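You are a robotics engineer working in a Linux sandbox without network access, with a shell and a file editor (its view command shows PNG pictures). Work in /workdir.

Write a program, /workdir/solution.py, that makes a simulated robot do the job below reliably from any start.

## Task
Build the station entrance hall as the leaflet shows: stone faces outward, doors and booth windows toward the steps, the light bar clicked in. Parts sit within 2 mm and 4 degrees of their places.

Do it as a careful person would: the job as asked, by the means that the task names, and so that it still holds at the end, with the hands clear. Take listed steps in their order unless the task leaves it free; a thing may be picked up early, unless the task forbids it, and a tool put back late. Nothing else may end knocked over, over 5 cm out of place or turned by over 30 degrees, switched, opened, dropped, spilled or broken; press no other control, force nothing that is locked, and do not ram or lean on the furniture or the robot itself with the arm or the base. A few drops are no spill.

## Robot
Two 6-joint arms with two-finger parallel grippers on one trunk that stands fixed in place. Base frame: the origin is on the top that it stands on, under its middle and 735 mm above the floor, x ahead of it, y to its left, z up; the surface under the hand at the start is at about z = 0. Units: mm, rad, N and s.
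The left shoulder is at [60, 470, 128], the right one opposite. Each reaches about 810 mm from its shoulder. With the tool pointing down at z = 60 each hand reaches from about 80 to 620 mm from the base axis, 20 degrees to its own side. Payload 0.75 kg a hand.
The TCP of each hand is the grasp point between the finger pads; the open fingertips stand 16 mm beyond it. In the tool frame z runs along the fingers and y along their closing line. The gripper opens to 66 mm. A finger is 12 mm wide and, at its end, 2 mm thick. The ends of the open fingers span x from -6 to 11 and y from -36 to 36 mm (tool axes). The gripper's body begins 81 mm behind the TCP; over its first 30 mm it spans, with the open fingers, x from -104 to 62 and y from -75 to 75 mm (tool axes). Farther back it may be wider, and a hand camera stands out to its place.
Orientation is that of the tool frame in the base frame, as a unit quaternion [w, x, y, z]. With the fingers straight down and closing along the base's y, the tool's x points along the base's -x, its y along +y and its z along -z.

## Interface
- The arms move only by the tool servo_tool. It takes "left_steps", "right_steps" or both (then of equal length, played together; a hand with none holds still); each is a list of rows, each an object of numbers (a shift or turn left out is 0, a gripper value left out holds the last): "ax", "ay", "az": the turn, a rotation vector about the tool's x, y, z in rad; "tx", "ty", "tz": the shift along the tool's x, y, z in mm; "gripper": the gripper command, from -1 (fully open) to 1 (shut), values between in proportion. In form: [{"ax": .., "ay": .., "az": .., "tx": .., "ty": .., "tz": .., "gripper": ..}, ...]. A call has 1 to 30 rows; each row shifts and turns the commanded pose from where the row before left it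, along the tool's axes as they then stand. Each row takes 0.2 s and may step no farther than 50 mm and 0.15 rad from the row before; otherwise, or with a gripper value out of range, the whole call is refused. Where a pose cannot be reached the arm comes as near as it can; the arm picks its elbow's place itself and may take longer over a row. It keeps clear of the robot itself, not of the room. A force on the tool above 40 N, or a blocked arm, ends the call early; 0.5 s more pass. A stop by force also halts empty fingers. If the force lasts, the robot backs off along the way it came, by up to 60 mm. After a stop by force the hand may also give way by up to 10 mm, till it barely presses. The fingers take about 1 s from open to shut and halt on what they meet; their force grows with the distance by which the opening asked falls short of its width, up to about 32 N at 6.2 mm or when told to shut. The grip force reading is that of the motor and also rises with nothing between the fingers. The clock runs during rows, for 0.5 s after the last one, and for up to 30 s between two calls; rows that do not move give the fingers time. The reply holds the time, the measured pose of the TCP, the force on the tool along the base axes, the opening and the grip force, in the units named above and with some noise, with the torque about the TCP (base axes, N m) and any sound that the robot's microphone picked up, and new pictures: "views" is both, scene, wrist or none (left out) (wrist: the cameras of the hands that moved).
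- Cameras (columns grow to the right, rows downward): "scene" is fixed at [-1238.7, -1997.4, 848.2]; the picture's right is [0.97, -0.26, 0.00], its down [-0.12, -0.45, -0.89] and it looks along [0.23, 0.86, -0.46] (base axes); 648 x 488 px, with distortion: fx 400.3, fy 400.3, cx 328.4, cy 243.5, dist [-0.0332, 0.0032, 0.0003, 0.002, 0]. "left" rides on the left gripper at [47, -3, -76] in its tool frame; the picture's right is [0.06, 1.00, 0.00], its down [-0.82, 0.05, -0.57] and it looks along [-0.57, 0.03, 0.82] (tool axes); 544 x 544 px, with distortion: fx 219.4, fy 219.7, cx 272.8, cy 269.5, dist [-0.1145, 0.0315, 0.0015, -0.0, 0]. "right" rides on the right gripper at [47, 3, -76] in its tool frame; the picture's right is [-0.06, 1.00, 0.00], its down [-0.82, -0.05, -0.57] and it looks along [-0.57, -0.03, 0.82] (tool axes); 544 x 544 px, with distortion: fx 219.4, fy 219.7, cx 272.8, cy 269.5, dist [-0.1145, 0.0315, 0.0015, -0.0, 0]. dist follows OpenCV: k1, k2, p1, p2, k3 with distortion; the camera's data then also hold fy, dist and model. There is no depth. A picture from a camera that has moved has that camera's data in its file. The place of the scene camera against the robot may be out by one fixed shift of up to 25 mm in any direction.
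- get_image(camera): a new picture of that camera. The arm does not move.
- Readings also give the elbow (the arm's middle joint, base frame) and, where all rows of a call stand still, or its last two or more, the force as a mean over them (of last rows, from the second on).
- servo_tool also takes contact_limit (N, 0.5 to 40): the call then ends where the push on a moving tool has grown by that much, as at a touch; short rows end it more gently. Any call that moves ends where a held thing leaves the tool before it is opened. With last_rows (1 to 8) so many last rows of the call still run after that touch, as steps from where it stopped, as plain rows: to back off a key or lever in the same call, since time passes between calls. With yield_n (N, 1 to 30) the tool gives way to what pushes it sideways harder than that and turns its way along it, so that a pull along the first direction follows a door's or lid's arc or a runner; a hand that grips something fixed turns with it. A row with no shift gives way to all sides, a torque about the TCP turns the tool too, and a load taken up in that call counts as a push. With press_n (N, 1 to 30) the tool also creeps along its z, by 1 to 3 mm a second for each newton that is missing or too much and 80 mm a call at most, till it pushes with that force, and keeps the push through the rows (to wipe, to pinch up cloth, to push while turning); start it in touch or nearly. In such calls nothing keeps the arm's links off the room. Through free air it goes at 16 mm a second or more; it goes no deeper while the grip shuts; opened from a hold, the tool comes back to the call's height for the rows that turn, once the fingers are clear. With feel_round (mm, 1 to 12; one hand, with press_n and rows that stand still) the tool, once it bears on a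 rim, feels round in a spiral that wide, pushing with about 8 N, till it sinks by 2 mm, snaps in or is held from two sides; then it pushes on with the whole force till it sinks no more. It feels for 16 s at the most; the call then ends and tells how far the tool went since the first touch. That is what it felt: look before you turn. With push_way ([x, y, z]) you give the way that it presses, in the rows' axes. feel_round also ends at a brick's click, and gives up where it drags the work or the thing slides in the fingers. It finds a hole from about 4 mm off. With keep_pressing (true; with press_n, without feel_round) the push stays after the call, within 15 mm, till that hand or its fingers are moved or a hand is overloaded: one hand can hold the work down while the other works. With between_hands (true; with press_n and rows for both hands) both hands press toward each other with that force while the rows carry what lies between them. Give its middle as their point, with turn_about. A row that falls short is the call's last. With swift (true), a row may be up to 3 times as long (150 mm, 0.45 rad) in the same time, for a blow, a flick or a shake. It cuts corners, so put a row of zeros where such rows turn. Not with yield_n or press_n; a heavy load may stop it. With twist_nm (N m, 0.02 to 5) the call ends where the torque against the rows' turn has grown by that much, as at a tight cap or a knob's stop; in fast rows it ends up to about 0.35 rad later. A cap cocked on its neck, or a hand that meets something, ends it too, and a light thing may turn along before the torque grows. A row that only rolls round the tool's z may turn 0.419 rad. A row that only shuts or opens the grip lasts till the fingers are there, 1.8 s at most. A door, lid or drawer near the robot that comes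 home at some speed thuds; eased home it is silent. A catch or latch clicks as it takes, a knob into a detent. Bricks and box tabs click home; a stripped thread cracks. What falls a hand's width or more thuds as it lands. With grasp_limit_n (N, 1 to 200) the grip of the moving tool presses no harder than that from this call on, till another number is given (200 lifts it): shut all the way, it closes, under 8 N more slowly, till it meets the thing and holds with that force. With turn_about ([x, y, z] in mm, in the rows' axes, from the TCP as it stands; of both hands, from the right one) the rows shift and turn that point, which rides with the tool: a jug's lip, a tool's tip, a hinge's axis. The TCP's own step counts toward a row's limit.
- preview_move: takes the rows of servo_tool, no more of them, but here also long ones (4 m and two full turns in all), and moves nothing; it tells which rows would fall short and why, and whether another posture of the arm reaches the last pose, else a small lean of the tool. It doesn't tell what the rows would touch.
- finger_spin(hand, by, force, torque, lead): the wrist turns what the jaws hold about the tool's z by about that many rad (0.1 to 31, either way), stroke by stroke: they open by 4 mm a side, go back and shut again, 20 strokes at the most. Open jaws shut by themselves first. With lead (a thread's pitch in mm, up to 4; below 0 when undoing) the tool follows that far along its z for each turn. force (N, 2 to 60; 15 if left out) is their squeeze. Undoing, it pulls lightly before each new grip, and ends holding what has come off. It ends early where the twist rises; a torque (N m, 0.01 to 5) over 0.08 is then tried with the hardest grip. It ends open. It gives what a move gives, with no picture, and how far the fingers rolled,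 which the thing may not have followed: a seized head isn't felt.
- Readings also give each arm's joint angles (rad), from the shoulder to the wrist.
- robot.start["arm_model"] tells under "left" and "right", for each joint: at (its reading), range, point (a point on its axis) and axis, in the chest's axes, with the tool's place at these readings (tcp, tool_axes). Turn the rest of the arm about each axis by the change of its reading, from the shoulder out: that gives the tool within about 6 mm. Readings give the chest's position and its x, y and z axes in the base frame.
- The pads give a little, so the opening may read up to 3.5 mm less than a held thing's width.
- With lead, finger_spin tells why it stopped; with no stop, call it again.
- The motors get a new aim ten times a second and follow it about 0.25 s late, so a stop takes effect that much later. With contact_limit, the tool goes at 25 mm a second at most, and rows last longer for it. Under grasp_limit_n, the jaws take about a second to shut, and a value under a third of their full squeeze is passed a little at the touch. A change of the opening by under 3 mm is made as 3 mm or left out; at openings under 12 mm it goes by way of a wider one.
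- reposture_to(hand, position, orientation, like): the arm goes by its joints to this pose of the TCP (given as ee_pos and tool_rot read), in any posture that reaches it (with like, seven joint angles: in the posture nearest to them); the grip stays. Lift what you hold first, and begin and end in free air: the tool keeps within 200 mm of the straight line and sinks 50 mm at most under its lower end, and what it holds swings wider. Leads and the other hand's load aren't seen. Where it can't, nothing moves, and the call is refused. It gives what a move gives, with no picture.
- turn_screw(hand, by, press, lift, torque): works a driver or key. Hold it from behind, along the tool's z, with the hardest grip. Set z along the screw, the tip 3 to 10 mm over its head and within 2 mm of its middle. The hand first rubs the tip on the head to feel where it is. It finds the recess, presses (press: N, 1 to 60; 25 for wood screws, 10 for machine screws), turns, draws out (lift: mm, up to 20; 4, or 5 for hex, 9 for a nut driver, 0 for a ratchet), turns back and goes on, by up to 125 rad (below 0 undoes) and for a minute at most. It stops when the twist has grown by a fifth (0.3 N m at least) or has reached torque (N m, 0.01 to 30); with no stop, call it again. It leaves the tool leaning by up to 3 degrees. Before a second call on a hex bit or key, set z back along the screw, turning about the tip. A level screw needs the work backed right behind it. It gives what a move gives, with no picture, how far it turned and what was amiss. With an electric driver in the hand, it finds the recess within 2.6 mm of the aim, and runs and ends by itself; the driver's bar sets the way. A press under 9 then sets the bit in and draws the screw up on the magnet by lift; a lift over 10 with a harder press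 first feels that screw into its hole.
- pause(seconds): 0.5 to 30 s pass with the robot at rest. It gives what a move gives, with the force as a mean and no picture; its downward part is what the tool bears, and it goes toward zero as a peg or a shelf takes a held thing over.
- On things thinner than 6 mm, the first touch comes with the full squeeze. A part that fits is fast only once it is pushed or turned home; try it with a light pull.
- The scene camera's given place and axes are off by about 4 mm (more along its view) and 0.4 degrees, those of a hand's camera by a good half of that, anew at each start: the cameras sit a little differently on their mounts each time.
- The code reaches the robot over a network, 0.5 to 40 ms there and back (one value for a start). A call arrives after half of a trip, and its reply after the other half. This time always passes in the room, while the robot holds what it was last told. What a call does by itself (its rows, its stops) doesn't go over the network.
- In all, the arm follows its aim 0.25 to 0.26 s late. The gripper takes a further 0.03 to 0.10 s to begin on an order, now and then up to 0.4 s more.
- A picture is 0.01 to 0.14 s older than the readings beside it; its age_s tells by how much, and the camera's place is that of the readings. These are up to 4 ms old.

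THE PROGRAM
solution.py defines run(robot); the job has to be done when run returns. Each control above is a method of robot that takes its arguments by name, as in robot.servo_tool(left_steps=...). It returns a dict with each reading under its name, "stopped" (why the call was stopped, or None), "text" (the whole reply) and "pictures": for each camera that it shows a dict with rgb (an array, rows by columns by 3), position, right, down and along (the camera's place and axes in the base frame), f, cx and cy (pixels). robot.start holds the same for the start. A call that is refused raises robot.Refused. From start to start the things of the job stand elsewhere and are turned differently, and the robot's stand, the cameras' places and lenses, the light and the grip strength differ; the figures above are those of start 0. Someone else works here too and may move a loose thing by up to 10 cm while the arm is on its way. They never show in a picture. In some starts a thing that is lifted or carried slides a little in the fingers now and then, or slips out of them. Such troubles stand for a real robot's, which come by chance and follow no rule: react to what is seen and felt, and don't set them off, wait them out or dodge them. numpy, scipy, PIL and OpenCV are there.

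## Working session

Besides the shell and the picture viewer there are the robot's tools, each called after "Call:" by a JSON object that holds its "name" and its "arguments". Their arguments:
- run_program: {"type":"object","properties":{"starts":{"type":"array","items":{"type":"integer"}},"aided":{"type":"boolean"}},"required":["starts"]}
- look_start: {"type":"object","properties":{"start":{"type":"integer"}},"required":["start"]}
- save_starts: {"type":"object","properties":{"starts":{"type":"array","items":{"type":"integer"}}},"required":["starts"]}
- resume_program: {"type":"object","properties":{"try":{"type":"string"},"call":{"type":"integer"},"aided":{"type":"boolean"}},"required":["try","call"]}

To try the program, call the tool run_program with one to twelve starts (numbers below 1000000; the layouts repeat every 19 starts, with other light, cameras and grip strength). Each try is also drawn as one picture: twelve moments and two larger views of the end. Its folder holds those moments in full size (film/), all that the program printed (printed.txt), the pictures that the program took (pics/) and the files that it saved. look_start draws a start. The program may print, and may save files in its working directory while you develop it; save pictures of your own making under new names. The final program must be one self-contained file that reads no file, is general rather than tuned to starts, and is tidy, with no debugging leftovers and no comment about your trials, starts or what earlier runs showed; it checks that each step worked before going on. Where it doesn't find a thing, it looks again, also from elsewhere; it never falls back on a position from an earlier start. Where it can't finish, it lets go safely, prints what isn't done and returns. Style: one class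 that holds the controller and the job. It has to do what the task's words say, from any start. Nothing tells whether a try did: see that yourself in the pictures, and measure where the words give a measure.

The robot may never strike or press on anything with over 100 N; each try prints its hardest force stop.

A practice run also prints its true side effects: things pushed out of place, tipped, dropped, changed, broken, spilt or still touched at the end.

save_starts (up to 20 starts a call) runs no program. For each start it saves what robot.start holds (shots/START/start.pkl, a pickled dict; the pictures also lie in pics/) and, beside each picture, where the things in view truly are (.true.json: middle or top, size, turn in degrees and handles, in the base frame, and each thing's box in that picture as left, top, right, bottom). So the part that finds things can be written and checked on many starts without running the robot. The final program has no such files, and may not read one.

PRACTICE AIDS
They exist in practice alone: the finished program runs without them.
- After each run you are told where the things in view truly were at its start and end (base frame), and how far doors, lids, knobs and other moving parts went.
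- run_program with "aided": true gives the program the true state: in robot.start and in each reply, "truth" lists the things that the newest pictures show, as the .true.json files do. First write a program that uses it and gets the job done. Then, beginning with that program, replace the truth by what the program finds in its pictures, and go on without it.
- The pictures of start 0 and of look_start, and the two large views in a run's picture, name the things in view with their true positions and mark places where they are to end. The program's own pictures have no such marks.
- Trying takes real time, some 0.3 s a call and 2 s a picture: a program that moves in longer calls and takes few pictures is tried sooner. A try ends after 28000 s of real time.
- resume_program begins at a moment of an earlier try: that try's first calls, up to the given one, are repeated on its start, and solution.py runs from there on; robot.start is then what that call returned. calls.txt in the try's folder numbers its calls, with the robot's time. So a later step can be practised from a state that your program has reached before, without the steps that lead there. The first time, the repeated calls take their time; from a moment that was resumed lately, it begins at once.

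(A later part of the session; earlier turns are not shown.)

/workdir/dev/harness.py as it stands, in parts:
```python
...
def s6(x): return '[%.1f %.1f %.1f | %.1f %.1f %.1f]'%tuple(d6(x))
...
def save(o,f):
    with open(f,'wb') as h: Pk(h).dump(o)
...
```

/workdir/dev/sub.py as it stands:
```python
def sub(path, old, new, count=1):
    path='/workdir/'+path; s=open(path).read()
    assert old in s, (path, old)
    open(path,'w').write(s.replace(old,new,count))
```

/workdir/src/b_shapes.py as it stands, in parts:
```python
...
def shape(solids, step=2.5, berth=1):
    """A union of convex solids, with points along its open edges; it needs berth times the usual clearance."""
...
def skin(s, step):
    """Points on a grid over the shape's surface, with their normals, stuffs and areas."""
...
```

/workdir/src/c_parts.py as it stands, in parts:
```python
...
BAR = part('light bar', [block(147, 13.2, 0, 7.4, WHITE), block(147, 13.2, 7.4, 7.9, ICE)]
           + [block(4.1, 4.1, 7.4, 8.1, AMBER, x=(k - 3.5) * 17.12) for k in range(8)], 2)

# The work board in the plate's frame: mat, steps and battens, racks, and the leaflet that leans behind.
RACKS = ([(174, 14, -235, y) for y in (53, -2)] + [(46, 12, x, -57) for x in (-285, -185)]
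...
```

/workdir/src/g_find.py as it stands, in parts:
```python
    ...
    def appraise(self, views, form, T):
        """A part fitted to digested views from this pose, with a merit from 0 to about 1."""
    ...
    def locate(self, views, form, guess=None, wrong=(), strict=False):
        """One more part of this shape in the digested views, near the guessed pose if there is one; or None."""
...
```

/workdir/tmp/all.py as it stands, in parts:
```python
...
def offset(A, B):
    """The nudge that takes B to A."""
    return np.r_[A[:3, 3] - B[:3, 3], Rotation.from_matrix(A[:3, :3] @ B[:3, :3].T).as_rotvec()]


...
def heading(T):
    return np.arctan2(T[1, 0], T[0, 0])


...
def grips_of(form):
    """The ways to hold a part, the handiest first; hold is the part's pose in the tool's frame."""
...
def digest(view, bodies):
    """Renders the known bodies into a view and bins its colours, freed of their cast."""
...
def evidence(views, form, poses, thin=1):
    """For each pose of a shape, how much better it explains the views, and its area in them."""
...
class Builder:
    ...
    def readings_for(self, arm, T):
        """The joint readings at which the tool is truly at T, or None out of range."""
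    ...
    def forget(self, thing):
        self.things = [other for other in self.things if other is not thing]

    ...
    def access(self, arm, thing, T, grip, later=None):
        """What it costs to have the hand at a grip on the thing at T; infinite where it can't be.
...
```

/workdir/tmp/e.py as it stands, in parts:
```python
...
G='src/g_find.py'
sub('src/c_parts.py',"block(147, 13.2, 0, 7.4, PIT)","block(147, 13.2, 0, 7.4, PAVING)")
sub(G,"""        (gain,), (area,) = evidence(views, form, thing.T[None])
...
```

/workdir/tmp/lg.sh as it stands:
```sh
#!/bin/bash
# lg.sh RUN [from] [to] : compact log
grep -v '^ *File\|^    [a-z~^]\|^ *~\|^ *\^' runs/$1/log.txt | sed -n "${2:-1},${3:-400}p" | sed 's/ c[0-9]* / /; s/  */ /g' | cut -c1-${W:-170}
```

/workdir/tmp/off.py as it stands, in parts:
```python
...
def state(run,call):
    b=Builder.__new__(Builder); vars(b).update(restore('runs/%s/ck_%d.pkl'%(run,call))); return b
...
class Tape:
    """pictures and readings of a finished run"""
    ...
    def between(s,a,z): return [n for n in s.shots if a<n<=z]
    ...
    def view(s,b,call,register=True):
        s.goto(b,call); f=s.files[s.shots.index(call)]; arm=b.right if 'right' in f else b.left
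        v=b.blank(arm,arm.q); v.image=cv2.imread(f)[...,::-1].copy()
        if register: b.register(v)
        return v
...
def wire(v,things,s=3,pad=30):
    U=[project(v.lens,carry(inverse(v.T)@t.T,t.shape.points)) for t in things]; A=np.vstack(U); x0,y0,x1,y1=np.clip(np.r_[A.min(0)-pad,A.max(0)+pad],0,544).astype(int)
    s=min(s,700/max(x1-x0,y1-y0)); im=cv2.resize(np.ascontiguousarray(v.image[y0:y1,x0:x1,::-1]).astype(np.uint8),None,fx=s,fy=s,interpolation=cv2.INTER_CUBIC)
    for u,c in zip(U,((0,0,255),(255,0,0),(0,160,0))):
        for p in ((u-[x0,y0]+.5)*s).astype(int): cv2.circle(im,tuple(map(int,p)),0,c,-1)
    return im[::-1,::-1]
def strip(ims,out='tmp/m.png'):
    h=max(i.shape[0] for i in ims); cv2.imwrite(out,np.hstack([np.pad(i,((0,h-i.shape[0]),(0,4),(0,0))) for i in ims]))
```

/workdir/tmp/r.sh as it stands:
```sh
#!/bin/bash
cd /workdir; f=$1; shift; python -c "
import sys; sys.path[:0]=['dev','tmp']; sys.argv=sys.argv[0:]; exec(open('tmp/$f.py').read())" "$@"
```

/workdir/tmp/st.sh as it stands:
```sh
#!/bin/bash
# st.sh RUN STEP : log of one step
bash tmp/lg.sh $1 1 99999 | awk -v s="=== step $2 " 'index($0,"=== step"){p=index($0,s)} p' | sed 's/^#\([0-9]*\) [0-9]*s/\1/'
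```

```bash
cd /workdir && cat src/i_handle.py
```

```text
    # ---- choosing a grip

    def way_in(self, arm, T, grip):
        """The readings from above down to a grip on a part at T, or None."""
        G = T @ inverse(grip.hold)
        if not points_down(G):
            return None
        up = Z - G[2, 1] * G[:3, 1]
        path = [self.readings_for(arm, shifted(G, up * height)) for height in (0, 13, 26, HOVER)]
        return None if any(q is None for q in path) else path[::-1]

    def access(self, arm, thing, T, grip, later=None):
        """What it costs to have the hand at a grip on the thing at T; infinite where it can't be.

        With later, the parts are taken to stand as they do in that list.
        """
        path = self.way_in(arm, T, grip)
        if path is None:
            return np.inf
        limbs = [self.limbs(arm, q, grip.opening) for q in path]
        fingers, rest = (np.array([cloud(bodies[k]) for bodies in limbs]) for k in (slice(1, 3), slice(0, 4, 3)))
        obstacles = self.obstacles(arm, thing, later)
        low = [b for b in obstacles if carry(b.T, b.shape.box)[:, 2].max() < PLATE_TOP + 3 and not hasattr(b, 'done')]
        if clearance(fingers[-1:], low)[0] < 0.8:
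            return np.inf
        beside = clearance(fingers, [b for b in obstacles if all(b is not floor for floor in low)]).min()
        above = clearance(rest, obstacles).min() if beside > 2 else 0
        return 6 / beside + 20 / above + 4 * max(0.7 - path[0][2], 0) if above > 5 else np.inf

    def spare_places(self, thing, rest, later=None):
        """Poses with the rotation rest, turned about z, in which a thing would stand free on the floor."""
        form = thing.shape
        spots = np.mgrid[130:461:22.0, -560:101:22.0, 0:1].reshape(3, -1).T
        spots[:, 2] = self.floor(spots)
        obstacles = [b for b in self.scenery + self.things + (later or [])
                     if b is not thing and b.shape is not ROOM[0] and b.shape is not MAT_BOARD]
        poses = np.array([shifted(frame(spot, R), -R @ form.middle)
                          for R in (spin(Z * yaw) @ rest for yaw in np.arange(0, 360, 30) * DEG) for spot in spots])
        poses = self.grounded(form, poses)
        outlines = (form.middle + (form.probes[::len(form.probes) // 60 + 1] - form.middle))
        clouds = outlines @ poses[:, :3, :3].transpose(0, 2, 1) + poses[:, None, :3, 3]
        floors = np.concatenate([self.floor(clouds + 8 * v) for v in (X, -X, Y, -Y)], 1)
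        room = clearance(clouds, obstacles, 45.0) * (np.ptp(floors, axis=1) == 0)
        order = np.argsort(nearness(poses[:, :3, 3], (220, -230, 0)) / 8 - room + self.random.uniform(0, 12, len(room)))
        return poses[order[room[order] > 14]]

    def handy(self, thing, T, later=None):
        """Whether one of the hands has an easy grip on the thing at T."""
        return any(grip.cost + self.access(arm, thing, T, grip, later) < EASY
                   for arm in self.arms for grip in grips_of(thing.shape) if grip.cost < EASY - 1)

    def plans(self, thing, goals, later=None):
        """Ways to bring a thing to one of the goals, or else nearer: arm, grip, pose, and whether it is a goal.

        With later, its turn is still to come, and it is only brought to where it can be had among these parts.
        """
        grips, ends, starts = grips_of(thing.shape), {}, {}

        def end(grip):
            if id(grip) not in ends:
                ends[id(grip)] = min(((self.access(self.right, thing, T, grip, later), T) for T in goals), key=lambda e: e[0])
            return ends[id(grip)]

        def start(arm, grip):
            if (arm.name, id(grip)) not in starts:
                starts[arm.name, id(grip)] = self.access(arm, thing, thing.T, grip)
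            return starts[arm.name, id(grip)]

        def best(costed, count):
            found = islice(((cost + grip.cost, grip) for cost, grip in costed if cost < np.inf), count)
            return [grip for _, grip in sorted(found, key=lambda pair: pair[0])]

        fine = [grip for grip in grips if grip.cost < 4]
        for grip in best(((start(self.right, g) + end(g)[0], g) for g in fine
                          if not later and start(self.right, g) < np.inf), 16):
            yield self.right, grip, end(grip)[1], True
        for choosy, rest in product((True, False), RESTS):
            facing = [grip for grip in grips if points_down(frame(R=rest) @ inverse(grip.hold))]
            nexts = ([g for g in facing if g.cost < 4 and points_down(inverse(g.hold))] if rest[2, 2] < 0.5
                     else best(((end(g)[0], g) for g in fine), 24)[:8])
            places = self.spare_places(thing, rest, later)
            for arm in self.arms:
                self.park(self.other(arm))
                for grip in best(((start(arm, g), g) for g in facing), 10):
                    for T in islice((T for T in places if self.way_in(arm, T, grip)), 120):
                        if self.access(arm, thing, T, grip) < EASY and (
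                                not choosy or any(self.access(self.right, thing, T, g, later) < 2 for g in nexts)):
                            yield arm, grip, T, False
                            break

    # ---- handling

    def bring(self, arm, T, step=10, **options):
        """Takes the held part straight to T."""
        stopped = self.glide(arm, T @ inverse(arm.hold), step, **options)
        if arm.opening < 0.55 * arm.width:
            raise Trouble(f'the {arm.held.shape.name} has left the fingers')
        return stopped

    def take(self, arm, thing, grip):
        """Picks a thing up; False if the hand finds no way to it."""
        path = self.way_in(arm, thing.T, grip)
        self.park(self.other(arm))
        self.grip(arm, grip.opening)
        if not self.travel(arm, path[0], path[1:]):
            return False
        for height in (13, 0):
            view, level = self.snap(arm), thing.T[2, 2] > 0.9999
            self.refine([view], thing, tightness((2, 2, 0.7), (0.05, 0.05, 2) if level else 2.5) * (1 if height else 4))
            if thing.share < 0.3:
                raise Trouble(f'the {thing.shape.name} is no longer where it was')
            G = thing.T @ inverse(grip.hold)
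            self.glide(arm, shifted(G, (Z - G[2, 1] * G[:3, 1]) * height), 10, rest=1)
        if np.linalg.norm(offset(self.tool(arm), G)[:3]) > 1.3:
            self.glide(arm, G, rest=1, touching=True)
        hold = inverse(self.tool(arm)) @ thing.T
        self.grip(arm, 0)
        if not -6 < arm.opening - grip.width < 2.5 or arm.opening < 2:
            raise Trouble(f'the fingers did not get hold of the {thing.shape.name}')
        arm.held, arm.hold, arm.width, arm.grip = thing, squared(hold, grip), arm.opening, grip
        arm.seen = inverse(self.eye(arm)) @ arm.hold
        self.bring(arm, shifted(self.tool(arm) @ arm.hold, Z * 25))
        return True

    def sights(self, arms, learn=True):
        """Views of these arms, set against the plate and the placed parts, whose poses are measured anew."""
        views, placed = [self.snap(arm) for arm in arms], [thing for thing in self.things if thing.done]
        for thing in placed:
            thing.prior, thing.info = thing.place, SOCKET_SLACK if thing.base is self.plate else STOREY_SLACK
        fit(views, [self.plate] + placed, self.scenery + self.things)
        for thing in placed:
            thing.info = None
        for view in views:
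            if learn and view.count > 50 and view.share > 0.55:
                self.learn(view)
            view.prior, view.info = view.T, np.linalg.inv(view.spread + 0.2 * MODEL_NOISE)
        return views

    def gauge(self, thing, views, close, wide):
        """Measures a thing: close to where it should be, or else within the wide spread; returns the views."""
        form, others = thing.shape, self.scenery + [other for other in self.things if other is not thing]

        def attempt(T, info):
            trial = body(form, T, info, views=[Record(**vars(view)) for view in views])
            trial.lines = fit(trial.views, [trial], others)
            return trial

        def vary(parents, scale):
            return jittered(parents, np.linalg.inv(wide) * (0.4 * scale) ** 2, self.random)

        for view in views:
            digest(view, others)
        tries = [attempt(thing.T, close), attempt(thing.T, wide)]
        tries.append(attempt(evolve(vary(np.tile(thing.T, (800, 1, 1)), 3.5),
                                    lambda poses, thin: evidence(views, form, poses, thin)[0], vary, 8), close))
        gains, areas = evidence(views, form, np.array([trial.T for trial in tries]))
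        self.trials = tries, gains / (areas.mean() + 1)
        best = tries[np.argmax([trial.share for trial in tries] + 0.12 * gains / (areas.mean() + 1) + (0.06, 0, 0))]
        thing.T, thing.share = best.T, best.share
        return best.views

    def play(self, arm, info):
        """The covariance of the held part's pose, from the tightness of its pinch in the tool's axes."""
        pads = lever(carry(arm.held.T, arm.grip.point), arm.held.T) @ np.kron(np.eye(2), self.tool(arm)[:3, :3])
        return pads @ np.linalg.inv(info) @ pads.T

    def gauge_held(self, arm, arms, touching=False):
        """Measures how a part lies in the fingers, where it can slide and pivot between the pads."""
        thing, views = arm.held, self.sights(arms, not touching)
        thing.T = views[0].T @ inverse(self.eye(arm)) @ squared(self.eye(arm) @ arm.seen, arm.grip)
        camera = lever(views[0].T[:3, 3], thing.T)
        camera = camera @ np.linalg.inv(views[0].info) @ camera.T
        views = self.gauge(thing, views, *(np.linalg.inv(self.play(arm, info) + camera) for info in (FIRM, SLID)))
        if thing.share < 0.3:
            raise Trouble(f'the {thing.shape.name} cannot be made out in the hand')
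        arm.hold, arm.seen = inverse(self.tool(arm)) @ thing.T, inverse(views[0].T) @ thing.T

    def watch(self, T):
        """Brings the left camera to where it tells most about the part in the right hand, once that is at T."""
        thing, spots = self.right.held, []
        others = self.scenery + [other for other in self.things if other is not thing]

        def insight(arm, q):
            line = outline(self.blank(arm, q), body(thing.shape, T), others)
            J = leverage(line, line.thing)
            return J.T * line.span @ J

        known = np.linalg.inv(self.play(self.right, SLID)) + insight(self.right, self.right.q)
        weights = np.r_[1, 1, 0.3, 0, 0, thing.shape.high[0] ** 2]
        for q, _ in self.viewpoints(self.left, carry(T, thing.shape.middle * (1, 1, 0.5)),
                                    (230, 280, 340, 420), None, (35, 50, 65)):
            if self.room(self.left, [q])[0] > 28:
                spots.append((np.diag(np.linalg.inv(known + insight(self.left, q))) @ weights, q))
        for _, q in sorted(spots, key=lambda spot: spot[0])[:6]:
            if self.travel(self.left, q):
                return self.arms
        return [self.right]

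    def carry_to(self, arm, T):
        q = self.readings_for(arm, T @ inverse(arm.hold))
        if q is None or not self.travel(arm, q):
            raise Trouble(f'there is no clear way for the {arm.held.shape.name}')

    def release(self, arm):
        """Eases the arm, opens the fingers and draws them off upward."""
        self.send(arm, [arm.q + FRICTION_MIDDLE])
        self.grip(arm, arm.grip.opening)
        arm.held = None
        self.glide(arm, shifted(self.tool(arm), Z * 30), 8)

    def set_down(self, arm, T):
        self.carry_to(arm, shifted(T, Z * 20))
        self.gauge_held(arm, [arm])
        self.bring(arm, shifted(T, Z * 5), rest=1)
        self.bring(arm, shifted(T, -Z * 2), 3, rest=1, touching=True)
        arm.held.T = self.grounded(arm.held.shape, arm.held.T[None])[0]
        self.release(arm)

    def peck(self, arm, goal, depth, lead):
        """Feels lightly for the seat with the held part; True once its foot is well past the rim.

        The aim leads the goal sideways by lead, which is adjusted to the miss.
        """
        for push in (1.5, 3.2, 4.6):
            self.bring(arm, shifted(goal, Z * (depth - push) + lead), rest=1, touching=True)
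            miss = offset(arm.held.T, goal)[:3]
            if miss[2] < depth - 2.3:
                return True
            if arm.force[2] > 5.5 or (np.abs(miss[:2]).max() > 1.3 and miss[2] > depth - 0.7):
                break
        lead[:2] = np.clip(lead - 0.25 * miss, -1.5, 1.5)[:2]
        self.bring(arm, shifted(goal, Z * (depth + 3) + lead))
        return False

    def press(self, arm, forces):
        """Bears straight down with these forces in turn, till a snap is heard, and eases off; True after a snap."""
        start, (T, points, axes) = self.tool(arm), chain(arm.name, arm.q)
        J = jacobian(points, axes, T[:3, 3])
        give = -J[2] / STIFFNESS
        aim, heard = arm.q + FRICTION_MIDDLE + FRICTION_BAND * np.clip(give / 0.0003, -1, 1), []
        for force in forces:
            stopped = self.send(arm, [aim + give * force], rest=2)
            heard.append('snap' in self.reply['text'] or 'click' in self.reply['text'])
            if stopped or any(heard[:-1]):
                break
            aim = aim - 0.6 * np.linalg.solve(J, offset(self.tool(arm), start) * (1, 1, 0, 1, 1, 1))
        self.send(arm, [arm.q + FRICTION_MIDDLE + 0.5 * give], rest=1)
        return any(heard)

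    def seat(self, step, base, place):
        """Sets the part in the right hand into its place on the base, and lets it go."""
        arm, thing = self.right, self.right.held
        thing.base, thing.place, clicked = base, place, step.form is not BAR

        def goal(height=0):
            return shifted(base.T @ inverse(base.place) @ place, Z * height)

        def home(aside, above):
            miss = misfit(step.form, thing.T, goal())
            return clicked and thing.share > 0.3 and miss[0] < aside and miss[1] < above and miss[2] < 4

        entries = [shifted(goal(step.depth + 22), base.T[:3, 1] * aside) for aside in (0, -9, 9)]
        shafts = [np.vstack([carry(T, thing.shape.probes) + Z * up for up in (-16, 30, 75)]) for T in entries]
        entry = entries[clearance(np.array(shafts), self.obstacles(arm), 5.0).argmax()]
        self.carry_to(arm, entry)
        arms = self.watch(goal(step.depth + 4))
        self.gauge_held(arm, arms)
        self.bring(arm, shifted(entry, -Z * 16))
        lead = 0.6 * inward(arm.name, goal())
        for aside in PECKS:
            self.bring(arm, goal(step.depth + 4), rest=1)
            self.gauge_held(arm, arms)
            if any(self.peck(arm, shifted(goal(), aside), step.depth, lead) for _ in range(2)):
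                self.bring(arm, goal(), 3, touching=True)
                clicked |= self.press(arm, [4] if clicked else range(4, 34, 4))
                self.gauge_held(arm, arms, True)
                if home(3, 3):
                    break
                self.bring(arm, shifted(thing.T, Z * max(step.depth + 3 - offset(thing.T, goal())[2], 3)))
        else:
            raise Trouble(f'the {step.form.name} does not go into its place')
        if base is not self.plate and step.form is not DOME or step.form is FRAME:
            self.centre(arm, arms)
        self.release(arm)
        thing.T = goal()
        views = self.gauge(thing, self.sights(arms), tightness(0.7, 0.7), tightness(3, 4))
        if step.form is BOOTH and marks(views, thing)[0] < -0.5:
            thing.T = thing.T @ HALF_TURN
        if not home(2.5, 2.2):
            raise Trouble(f'the {step.form.name} has not stayed in its place')
        thing.done = True

    def centre(self, arm, arms):
        """The upper storeys sway on the walls and columns: leads them back over the plate by the held part."""
        thing = arm.held
        for _ in range(4):
            if misfit(thing.shape, thing.T, thing.place)[0] < 0.8:
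                break
            self.bring(arm, shifted(thing.place, Z * offset(thing.T, thing.place)[2]), rest=1)
            self.gauge_held(arm, arms, True)
```

```bash
cd /workdir && cat src/j_job.py
```

```text
    # ---- the job

    def recover(self):
        """After a trouble: puts down what is still held, and takes both hands out of the way."""
        for arm in self.arms:
            if arm.held is not None and arm.opening < 0.55 * arm.width:
                self.forget(arm.held)
                arm.held = None
            if arm.held is None and arm.opening < 40:
                self.grip(arm, arm.opening + 2 * FINGER_GAP + 3)
            if self.room(arm, [arm.q])[0] < 10:
                T = self.tool(arm)
                aside = inward(arm.name, T) * -8 * (nearness(T[:3, 3], SHOULDER[arm.name]) < 230)
                self.glide(arm, shifted(T, Z * 25 + aside), 8)
        for arm in self.arms:
            if arm.held is not None:
                self.park(self.other(arm))
                grip = Record(hold=arm.hold, opening=arm.grip.opening)
                places = (T for rest in RESTS for T in self.spare_places(arm.held, rest)
                          if self.access(arm, arm.held, T, grip) < EASY)
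                for T in islice(places, 1):
                    self.set_down(arm, T)

    def fetch(self, step, later=None):
        """Takes up the part for a step and returns its place; or sets it down on a spare one and returns None."""
        self.recover()
        self.park(self.left)
        thing = self.loose(step.form)
        self.park(self.left)
        for arm, grip, T, final in islice(self.plans(thing, turns_of(step.form, self.plate.T @ site_of(step)), later), 40):
            if self.take(arm, thing, grip):
                if not final:
                    self.set_down(arm, T)
                return T if final else None
        raise Trouble(f'no grip is found for the {step.form.name}')

    def make_way(self):
        """Brings out those parts of the upper storeys that the walls would shut in."""
        for index, step in [(index, step) for index, step in enumerate(STEPS) if site_of(step)[2, 3] > 0] * 2:
            later = [body(s.form, self.plate.T @ site_of(s), done=True) for s in STEPS[:index]]
            later += [thing for thing in self.things if any(thing.shape is s.form for s in STEPS[index + 1:])]
            try:
                self.park(self.left)
                if any(thing.shape is step.form and not self.handy(thing, thing.T, later) and self.handy(thing, thing.T)
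                       for thing in self.things):
                    self.fetch(step, later)
            except Trouble as trouble:
                print(f'Trying again: {trouble}.')

    def install(self, step):
        """Carries out one step of the leaflet, by way of spare places where a part needs another grip."""
        base = next(thing for thing in [self.plate] + self.things if thing.shape is step.base)
        for _ in range(8):
            try:
                place = self.fetch(step)
                if place is not None:
                    self.seat(step, base, place)
                    return True
            except Trouble as trouble:
                print(f'Trying again: {trouble}.')
        return False

    def build(self):
        self.set_up()
        self.make_way()
        for step in STEPS:
            if not self.install(step):
                print('not done', step.form.name)
                break
        for arm in self.arms[::-1]:
            self.park(arm)


def run(robot):
    Builder(robot).build()
```

```bash
cd /workdir && cat tmp/off.py && cat tmp/t2.py | head -40 && cat tmp/plan.py && cat tmp/dall.sh && cat tmp/sum.py
```

```text
import sys; sys.path[:0]=['dev','tmp']
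from harness import *
def state(run,call):
    b=Builder.__new__(Builder); vars(b).update(restore('runs/%s/ck_%d.pkl'%(run,call))); return b
def who(b,arm,q,op=None):
    bodies=b.limbs(arm,q,arm.opening if op is None else op); bodies+=[body(arm.held.shape,bodies[0].T@arm.hold)] if arm.held else []
    return sorted((round(float(clearance(cloud([x])[None],[o])[0]),1),i,IDS.get(id(o.shape))) for i,x in enumerate(bodies) for o in b.obstacles(arm))[:3]
class Tape:
    """pictures and readings of a finished run"""
    def __init__(s,run):
        s.run=run; s.L=pickle.load(open('runs/%s/calls.pkl'%run,'rb')); s.shots=[n for n,k,_,_ in s.L if k=='get_image']
        s.files=[f for f in sorted(glob.glob('runs/%s/pics/*.png'%run),key=lambda f:int(os.path.basename(f).split('_')[0])) if not os.path.basename(f).startswith('000')]
    def between(s,a,z): return [n for n in s.shots if a<n<=z]
    def goto(s,b,call):
        b.read([r for n,k,_,r in s.L if n<=call and 'right_joint angles' in r][-1])
    def view(s,b,call,register=True):
        s.goto(b,call); f=s.files[s.shots.index(call)]; arm=b.right if 'right' in f else b.left
        v=b.blank(arm,arm.q); v.image=cv2.imread(f)[...,::-1].copy()
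        if register: b.register(v)
        return v
    def truth(s,call,name): return [t for n,k,_,r in s.L if n==call for t in r.get('truth') or [] if name in t['name']]
def wire(v,things,s=3,pad=30):
    U=[project(v.lens,carry(inverse(v.T)@t.T,t.shape.points)) for t in things]; A=np.vstack(U); x0,y0,x1,y1=np.clip(np.r_[A.min(0)-pad,A.max(0)+pad],0,544).astype(int)
    s=min(s,700/max(x1-x0,y1-y0)); im=cv2.resize(np.ascontiguousarray(v.image[y0:y1,x0:x1,::-1]).astype(np.uint8),None,fx=s,fy=s,interpolation=cv2.INTER_CUBIC)
    for u,c in zip(U,((0,0,255),(255,0,0),(0,160,0))):
        for p in ((u-[x0,y0]+.5)*s).astype(int): cv2.circle(im,tuple(map(int,p)),0,c,-1)
    return im[::-1,::-1]
def strip(ims,out='tmp/m.png'):
    h=max(i.shape[0] for i in ims); cv2.imwrite(out,np.hstack([np.pad(i,((0,h-i.shape[0]),(0,4),(0,0))) for i in ims]))
from off import *
b=state('031_start16',682); tp=Tape('031_start16'); C=tp.between(682,691); print(C)
t=[t for t in b.things if t.shape is BAR][0]; b.forget(t); V=[tp.view(b,c) for c in C]
for v in V: digest(v,b.scenery+b.things)
a=b.appraise(V,BAR,t.T); print(t.T[:3,3],s6(offset(a.T,t.T)),a.merit,a.share,evidence(V,BAR,np.array([a.T,t.T])))
f=b.locate(V,BAR); print(f.T[:3,3],f.merit,f.share,evidence(V,BAR,f.T[None]))
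print('--- L1')
b=state('031_start1',124); tp=Tape('031_start1'); C=tp.between(124,134); t=[t for t in b.things if t.shape is BENCH and not t.done][0]; b.forget(t); V=[tp.view(b,c) for c in C]
for v in V: digest(v,b.scenery+b.things); print(v.arm.name,v.T[:3,3].round(),v.share,v.count)
t=b.locate(V,BENCH,t.T); b.things.append(t); print(t.T[:3,3],[x.T[:3,3] for x in b.things if x.shape is WINDOW_WALL]); b.left.q=b.readings_for(b.left,HOMES['left']); b.right.q=b.readings_for(b.right,HOMES['right'])
print(np.degrees(b.errors[b.left.slot][:6]))
for g in grips_of(BENCH):
    H=t.T@inverse(g.hold)
    if g.cost<6 or g.opening<35 or g.width>20 or H[1,1]>-.9 or H[2,2]>-.97: continue
    p=b.way_in(b.left,t.T,g)
    if p is None: print('%.1f'%g.cost,H[:3,1].round(2),H[:3,2].round(2),H[2,3].round(),'no ik',[b.readings_for(b.left,shifted(H,Z*h)) for h in (0,40)]); continue
    print('%.1f'%g.cost,H[:3,1].round(2),H[:3,2].round(2),H[2,3].round(),p[0],who(b,b.left,p[-1],g.opening))
print('--- L3')
L=pickle.load(open('runs/031_start3/calls.pkl','rb'))
for n,k,kw,r in L:
    if 804<n<826 and k=='preview_move': print(n,r['text'][:330].replace('\n',' '))
"""offline planning of whole jobs"""
from gv import *
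class P(Builder):
    def __init__(s,n):
        s.start=pickle.load(open(f'shots/{n}/start.pkl','rb')); Builder.__init__(s,s); T=upright(352,-200-100*(n in(13,14,15)),21,-90*DEG)
        s.plate=body(PLATE,T,place=T); s.scenery+=[body(f,T) for f in BOARD]+[s.plate]
        s.things=[body(FORMS[k],T,done=False,racked=False) for k,T in pickle.load(open('tmp/lay/%d.pkl'%n,'rb'))]
        for a in s.arms: s.park(a)
        for t in s.things:
            if t.shape is DOME: t.T=t.T@upright(0,0,0,np.arctan2(-t.T[2,0],t.T[2,1]+1e-9))
    def park(s,arm): arm.q=s.readings_for(arm,HOMES[arm.name])
    def recover(s): pass
    def loose(s,form):
        C=[t for t in s.things if t.shape is form and not t.done]
        if not C: raise Trouble('MISSING')
        return min(C,key=lambda t:nearness(t.T[:3,3],SHOULDER['right']))
    def take(s,arm,thing,grip): s.cur=thing; s.o=' %s(%d %d %s)%s%.0f'%(thing.shape.name[:5],*thing.T[:2,3],up(thing.T),arm.name[0],grip.cost); s.c=grip.cost; return True
    def set_down(s,arm,T): s.cur.T=T; s.out+=s.o+'>(%d %d %s)'%(*T[:2,3],up(T))
    def seat(s,step,base,place):
        s.cur.T=s.cur.place=place; s.cur.done=True
        if s.c>1.2: s.out+=s.o+'!'
def up(T): return '%s%s'%('-+'[int(T[2,np.abs(T[2,:3]).argmax()]>0)],'xyz'[np.abs(T[2,:3]).argmax()])
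if __name__=='__main__':
  for n in map(int,sys.argv[1:]):
    b=P(n); b.out=''; t0=time.time(); b.make_way(); b.out+=' |%.0fs|'%(time.time()-t0)
    for i,step in enumerate(STEPS):
        if not b.install(step): b.out+=' FAILED %d'%i; break
    print(n,b.out,'%.0fs'%(time.time()-t0),flush=True)
export OMP_NUM_THREADS=1
python3 tmp/det.py 0 2 4 6 8 10 12 14 16 18 > tmp/dA.txt 2>&1 & python3 tmp/det.py 1 3 5 7 9 11 13 15 17 > tmp/dB.txt 2>&1; wait; cat tmp/dA.txt tmp/dB.txt > tmp/d.txt
"""sum.py RUN: one line per step"""
import sys,re,glob
for f in sorted(glob.glob('runs/%s*/log.txt'%sys.argv[1])):
    T=open(f).read(); parts=re.split(r'(?m)^(?=#\d+ \S+ \S+ === step)',T); print('==',f.split('/')[1],re.findall(r'(?m)^.*(?:END.*|set up.*)$',T))
    out=[]
    for p in parts:
        m=re.match(r'#(\d+) \S+ \S+ === step (\d+) (.*)',p)
        if not m: continue
        pecks=len(re.findall(r'bring to [0-9.]+ ->.*\n(?=.*bring to (?:1\.[58]|2\.8|3\.[14]|8\.1|[7-9]\.\d|14\.3) )',p)); g=re.findall(r'gauge n \d+ .*?\*([0-9.]+)/\S+?\(([0-9.]+)\)',p)
        out.append('%s:%s#%s t%d g%d s%.2f m%.0f'%(m[2],m[3].split()[0][:4],m[1],p.count('taken'),len(g),min([float(a) for a,_ in g]+[1]),max([float(b) for _,b in g]+[0]))+' BAD'*('BAD' in p)
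          +''.join('\n      !'+x[:130] for x in re.findall(r'(?m)(?:Trying again: |STOP/NOTE|REFUSED|^\w*(?:Error|Interrupt|Trouble))(.*)',p)))
    print(' | '.join(out))
```

```bash
cd /workdir && cat > tmp/t2.py <<'EOF'
from off import *
b=state('031_start16',682); tp=Tape('031_start16'); C=tp.between(682,691); print(C)
t=[t for t in b.things if t.shape is BAR][0]; b.forget(t); V=[tp.view(b,c) for c in C]
for v in V: digest(v,b.scenery+b.things)
P=BAR.skin.points.copy()
print(np.unique(BAR.skin.stuffs,return_counts=True))
for k in (1,.6,.45):
    BAR.skin.points=P.copy(); top=BAR.skin.normals[:,2]>.5; BAR.skin.points[top,1]*=k
    a=b.appraise(V,BAR,t.T); print(k,t.T[:3,3],s6(offset(a.T,t.T)),a.merit,a.share,evidence(V,BAR,np.array([a.T,t.T])))
    f=b.locate(V,BAR); print('   ',f.T[:3,3],f.T[2,:3],f.merit,f.share,evidence(V,BAR,f.T[None]))
strip([wire(v,[a],6,15) for v in V])
EOF
bash tmp/r.sh t2
```

```text
[688, 691]
(array([ 8, 20, 21]), array([222,  82,   8]))
1 [ 131.1  -275.02    0.78] [0.8 -0.2 -1.3 | 0.0 0.2 -0.1] 0.0 0.8381786305109936 (array([1601.84, 1590.3 ]), array([6253.49, 6347.65]))
    [ 145.94 -282.21   13.99] [ 0.04  1.   -0.08] 0.7028731107859076 0.7550961159532711 (array([4439.79]), array([4645.37]))
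0.6 [ 131.1  -275.02    0.78] [0.8 -0.2 -1.3 | 0.0 0.2 -0.1] 0.9493219011072642 0.8381786305109936 (array([17660.28, 17034.43]), array([6255.16, 6349.39]))
    [ 131.96 -275.26   -0.67] [0. 0. 1.] 0.9473637003899835 0.8365771826602364 (array([17576.73]), array([6241.34]))
0.45 [ 131.1  -275.02    0.78] [0.8 -0.2 -1.3 | 0.0 0.2 -0.1] 0.929274208643144 0.8381786305109936 (array([15152.85, 15078.53]), array([6255.57, 6349.81]))
    [ 131.97 -275.27   -0.67] [0. 0. 1.] 0.9314462808938779 0.8364596471697212 (array([15604.59]), array([6241.5]))
```

```bash
cd /workdir && python - <<'EOF'
import sys; sys.path.insert(0,'dev')
from sub import sub
sub('src/c_parts.py',"for k in range(8)], 2)\n","for k in range(8)], 2)\nBAR.skin.points[BAR.skin.stuffs == ICE, 1] *= 0.6  # its top is sampled between the copper tracks\n")
EOF
cat tmp/det.py | head -40
```

```text
"""offline replay of a survey: plate detection, calibration, detection"""
import sys; sys.path[:0]=['dev','tmp']
from gt import *
ORDER=[ROOF,FRAME,DOOR_WALL,WINDOW_WALL,SIDE_WALL,SIDE_WALL]+[COLUMN]*6+[BAR,TURRET,BOOTH,BENCH,BENCH,DOME]
def judge(n,form,T):
    c=carry(T,form.middle); C=[t for t in TR[n] if SH.get(t['name']) is form]
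    tilt=np.degrees(np.arccos(np.clip(T[2,2],-1,1)))
    if not C: return 'no truth %s yaw %.0f tilt %.0f'%(c.round(),heading(T)/DEG,tilt),False
    t=min(C,key=lambda t:np.linalg.norm(t['centre']-c)); m=360/form.turns if form is not DOME else 1e-3; dy=(heading(T)/DEG-t['yaw']+m/2)%m-m/2
    bad=np.linalg.norm(c-t['centre'])>4 or (abs(dy)>6 and t['tilt']<40) or abs(tilt-t['tilt'])>8
    return 'd %s yaw %.1f tilt %.0f/%d'%((c-t['centre']).round(1),dy,tilt,t['tilt']),bad
class Fake(Builder):
    def __init__(s,n):
        s.n=n; s.d=load(n); s.start=pickle.load(open(f'shots/{n}/start.pkl','rb')); Builder.__init__(s,s); s.true=scenery(n)[-1].T; s.rows_=[]
    def get_image(s,camera): return dict(pictures={camera:s.p})
    def view(s,i):
        s.p=s.d['pics'][i]; arm=s.right if s.p['hand']=='right' else s.left; arm.q=s.p['q']; v=s.snap(arm); v.n=i
        W=s.plate.T@inverse(s.true) if s.plate else np.eye(4); k=HANDS.index(arm.name)
        v.screens=hand_bodies(s.tool(arm),66)+hand_bodies(W@s.p['tools'][1-k],66); return v
    def appraise(s,views,form,T):
        thing=super().appraise(views,form,T); (gain,),(area,)=evidence(views,form,thing.T[None]); s.note(form,thing,gain,area); return thing
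    def note(s,form,thing,gain,area):
        thing.text='%d %-13s area %6.0f q %5.2f share %.2f merit %.2f '%(s.n,form.name,area,gain/(area+1),thing.share,thing.merit); t,bad=judge(s.n,form,s.true@inverse(s.plate.T)@thing.T); thing.text+=t+' BAD'*bool(bad)
        print('   ',thing.text,flush=True)
    def first(s):
        v=s.view(0); ok=s.find_plate(v); print(s.n,'plate',ok and d6(offset(s.plate.T,s.true)),'%.2f'%v.share); return v
    def reg(s,v):
        n=len(s.fixes); s.register(v); ok=len(s.fixes)>n; e=d6(offset(s.true@inverse(s.plate.T)@v.T,s.d['pics'][v.n]['Tfit']))
        return '%d:%s%.2f(%.0f)'%(v.n,'' if ok else 'NO',v.share,np.linalg.norm(e[:3]))
if __name__=='__main__':
  for n in map(int,sys.argv[1:]):
    b=Fake(n); t0=time.time(); V=[b.first()]; out=[]
    for i in range(1,14): V.append(b.view(i)); out.append(b.reg(V[-1]))
    print(n,' '.join(out),'%.0fs'%(time.time()-t0)); missing=list(ORDER)
    for rnd in range(2):
        for v in V: digest(v,b.scenery+b.things)
        for strict in(True,False):
          for form in b.missing():
            th=b.locate(V,form,strict=strict)
            if th:
```

View /workdir/tmp/m.png

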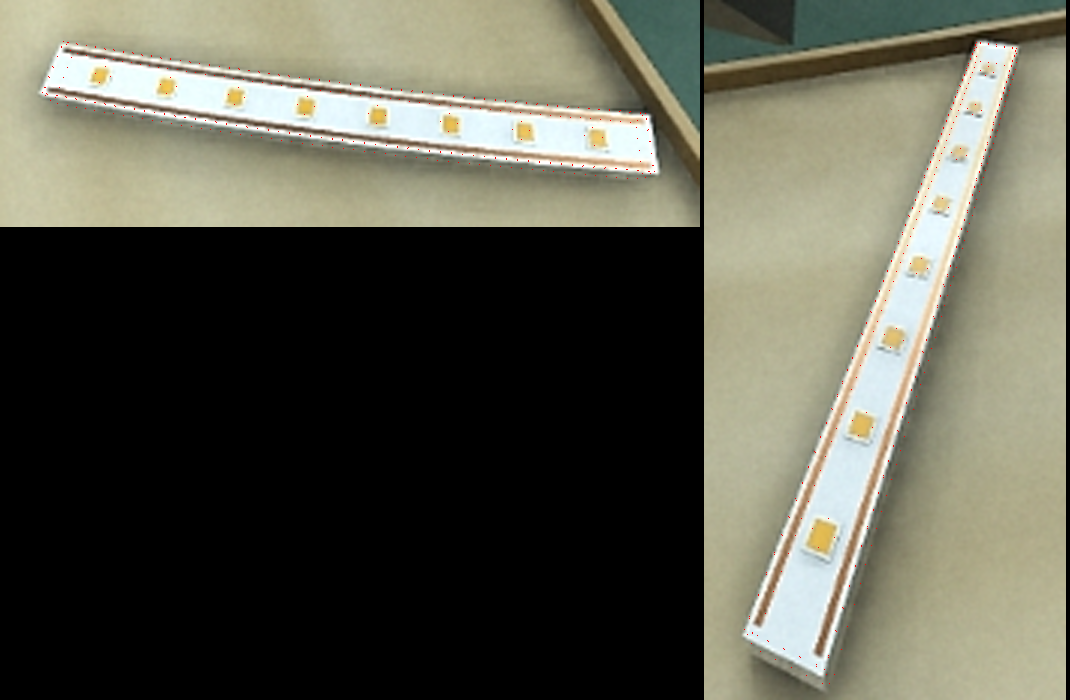

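```bash
cd /workdir && cp -r src tmp/src_c10 && (nohup bash tmp/dall.sh > /dev/null 2>&1 &) ; sleep 20; bash tmp/st.sh 031_start1 0 | cut -c1-200 | head -40; bash tmp/st.sh 031_start3 17 | cut -c1-200 | head -30
```

```text
87 === step 0 bench
94 inspect bench merit 0.77 share 0.65 at (220.1 -243.9 18.3) yaw 147.7 tilt 0.0 truth [ 221. -244. 18.] -32 0
94 take right bench point [ 0 0 10] axis [1. 0. 0.] cost 0.0 tool z [ 0. 0. -1.] x [-0.46 -0.89 0. ]
98 refine share 0.67 n 58 [0.3 -0.1 -0.6 | 0.0 0.0 0.1]
100 refine share 0.53 n 73 [-0.1 -0.3 -0.2 | 0.0 0.0 -0.2]
103 taken opening 33.1 [-0.8 -0.0 -0.9 | 0.0 -0.0 -0.0]
107 watch from [-101. 212. 149.] 2
109 gauge n 62 *0.61/2.8(1.5) 0.61/2.7(2.0) 0.58/2.8(2.1) change [-1.4 -0.1 -0.3 | 0.0 -0.2 -0.1] cams 1.4/0.89 1.7/0.83
 at (369.5 -241.2 47.1) yaw -90.1 tilt 0.3 truth [ 370. -241. 48.] 90 1 goal [-0.8 2.9 22.6 | 0.3 0.1 -0.1]
110 bring to 11.0 -> [-1.5 0.1 7.4 | 0.1 0.4 0.3] F [-0.5 -0.3 0.6]
111 bring to 9.0 -> [1.7 1.4 11.0 | 0.1 -0.1 0.2] F [-0.3 0.9 -2.5]
113 gauge n 64 *0.63/2.8(0.2) 0.67/2.8(0.6) 0.62/2.8(0.6) change [-0.0 0.1 0.2 | -0.1 0.3 -0.1] cams 0.6/0.86 0.4/0.83
 at (371.9 -242.8 35.6) yaw -89.8 tilt 0.1 truth [ 373. -243. 36.] 90 0 goal [1.8 1.5 11.1 | 0.0 0.1 0.2]
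114 bring to 3.5 -> [-0.9 -0.3 2.2 | -0.1 0.1 0.1] F [ 1.5 -0.3 0.7]
115 bring to 0.0 -> [-1.1 -0.7 -0.6 | -0.3 0.3 -0.1] F [-0.4 0.7 6.9]
117 press False (0.0 0.2 -0.1)F7 (0.1 0.0 0.1)F2
119 gauge n 59 *0.70/2.8(0.2) 0.68/2.8(0.7) 0.66/2.9(2.3) change [0.2 0.1 0.2 | -0.0 -0.1 -0.0] cams 0.7/0.89 0.2/0.83
 at (369.4 -244.4 24.1) yaw -90.1 tilt 0.2 truth [ 370. -244. 25.] 90 1 goal [-0.6 -0.3 -0.4 | -0.1 0.1 -0.1]
124 gauge n 81 *0.73/2.8(0.4) 0.73/2.8(0.5) 0.71/2.8(1.1) change [-0.4 -0.3 -0.4 | -0.2 0.1 -0.0] cams 0.9/0.89 0.2/0.84
 at (369.6 -244.3 24.1) yaw -90.0 tilt 0.2 truth [ 370. -244. 25.] 90 0 goal [-0.4 -0.3 -0.4 | -0.2 0.1 -0.0]
791 === step 17 dome
804 inspect dome merit 0.68 share 0.60 at (151.5 -382.0 9.7) yaw -90.0 tilt 105.9 truth [ 152. -381. 10.] -94 105
806 take right dome point [0 0 8] axis [1. 0. 0.] cost 3.0 tool z [-0.56 -0.02 -0.83] x [ 0.83 0.03 -0.56]
810 no way opening 35.9 
810 take right dome point [0 0 8] axis [-1. -0. -0.] cost 3.0 tool z [-0.41 -0.02 -0.91] x [-0.91 -0.03 0.41]
814 no way opening 35.9 
814 take right dome point [0 0 8] axis [-1. -0. -0.] cost 3.0 tool z [-0.24 -0.01 -0.97] x [-0.97 -0.04 0.24]
818 no way opening 35.9 
818 take right dome point [0 0 8] axis [1. 0. 0.] cost 3.0 tool z [-0.41 -0.02 -0.91] x [ 0.91 0.03 -0.41]
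822 no way opening 35.9 
822 take right dome point [0 0 8] axis [-1. -0. -0.] cost 3.0 tool z [-0.07 -0. -1. ] x [-1. -0.04 0.07]
826 no way opening 35.9 
826 take right dome point [0 0 8] axis [1. 0. 0.] cost 3.0 tool z [-0.24 -0.01 -0.97] x [ 0.97 0.04 -0.24]
830 no way opening 35.9 
830 take right dome point [0 0 8] axis [1. 0. 0.] cost 3.0 tool z [-0.07 -0. -1. ] x [ 1. 0.04 -0.07]
834 no way opening 35.9 
834 take right dome point [0 0 8] axis [1. 0. 0.] cost 3.0 tool z [-0.56 -0.02 -0.83] x [ 0.83 0.03 -0.56]
838 no way opening 35.9 
838 take right dome point [0 0 8] axis [-1. -0. -0.] cost 3.0 tool z [-0.41 -0.02 -0.91] x [-0.91 -0.03 0.41]
842 no way opening 35.9 
842 take right dome point [0 0 8] axis [1. 0. 0.] cost 4.5 tool z [-0.7 -0.03 -0.72] x [ 0.72 0.03 -0.7 ]
846 no way opening 35.9 
846 take right dome point [0 0 8] axis [-1. -0. -0.] cost 3.0 tool z [-0.24 -0.01 -0.97] x [-0.97 -0.04 0.24]
850 no way opening 35.9 
850 take right dome point [0 0 8] axis [1. 0. 0.] cost 3.0 tool z [-0.41 -0.02 -0.91] x [ 0.91 0.03 -0.41]
854 no way opening 35.9 
854 take right dome point [0 0 8] axis [-1. -0. -0.] cost 3.0 tool z [-0.07 -0. -1. ] x [-1. -0.04 0.07]
858 no way opening 35.9 
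858 take right dome point [0 0 8] axis [1. 0. 0.] cost 3.0 tool z [-0.24 -0.01 -0.97] x [ 0.97 0.04 -0.24]
862 no way opening 35.9 
```

```bash
cd /workdir && cat > tmp/t2.py <<'EOF'
from off import *
b=state('031_start1',124); tp=Tape('031_start1'); C=tp.between(124,134); t=[t for t in b.things if t.shape is BENCH and not t.done][0]; b.forget(t); V=[tp.view(b,c) for c in C]
for v in V: digest(v,b.scenery+b.things); print(v.arm.name,v.T[:3,3].round(),v.share,v.count)
t=b.locate(V,BENCH,t.T); b.things.append(t); b.left.q=b.readings_for(b.left,HOMES['left']); b.right.q=b.readings_for(b.right,HOMES['right'])
for x in b.things: print(x.shape.name,x.T[:3,3].round(),round(heading(x.T)/DEG),x.T[2,2].round(2))
save({k:v for k,v in vars(b).items()},'tmp/L1.pkl')
strip([wire(v,[t],2,110) for v in V])
for arm in b.arms:
  for skip in (None,WINDOW_WALL,DOOR_WALL):
    later=[x for x in b.things if x.shape is not skip]
    print(arm.name,skip and skip.name,sorted((round(g.cost+b.access(arm,t,t.T,g,later),1)) for g in grips_of(BENCH))[:5])
EOF
bash tmp/r.sh t2
```

```text
right [455. -85. 200.] 0.0 0
left [412.  58. 147.] 0.5479831357672945 67.14127518969387
roof [ 518. -529.    8.] -35 1.0
window wall [400.  39.   9.] -85 1.0
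door wall [346.  35.   9.] -85 1.0
ceiling frame [ 321. -480.    9.] 98 1.0
side wall [295. -20.   9.] -85 1.0
side wall [287.  81.   9.] -84 1.0
turret [317. -73.  10.] 26 1.0
booth [ 148. -221.   -0.] 61 1.0
column [239. -74.  10.] -85 1.0
column [233.   6.   9.] -86 1.0
column [229.  46.   9.] -84 1.0
column [236. -34.  10.] -86 1.0
column [226.  86.   9.] -85 1.0
column [223. 126.   9.] -85 1.0
dome [ 503. -399.    9.] -28 1.0
light bar [ 130. -117.   -0.] -120 1.0
bench [ 389. -243.   16.] -85 1.0
bench [446.  51.   8.] 37 1.0
right None [np.float64(inf), np.float64(inf), np.float64(inf), np.float64(inf), np.float64(inf)]
right window wall [np.float64(12.5), np.float64(inf), np.float64(inf), np.float64(inf), np.float64(inf)]
right door wall [np.float64(inf), np.float64(inf), np.float64(inf), np.float64(inf), np.float64(inf)]
left None [np.float64(inf), np.float64(inf), np.float64(inf), np.float64(inf), np.float64(inf)]
left window wall [np.float64(2.0), np.float64(2.5), np.float64(3.6), np.float64(3.9), np.float64(4.5)]
left door wall [np.float64(inf), np.float64(inf), np.float64(inf), np.float64(inf), np.float64(inf)]
```

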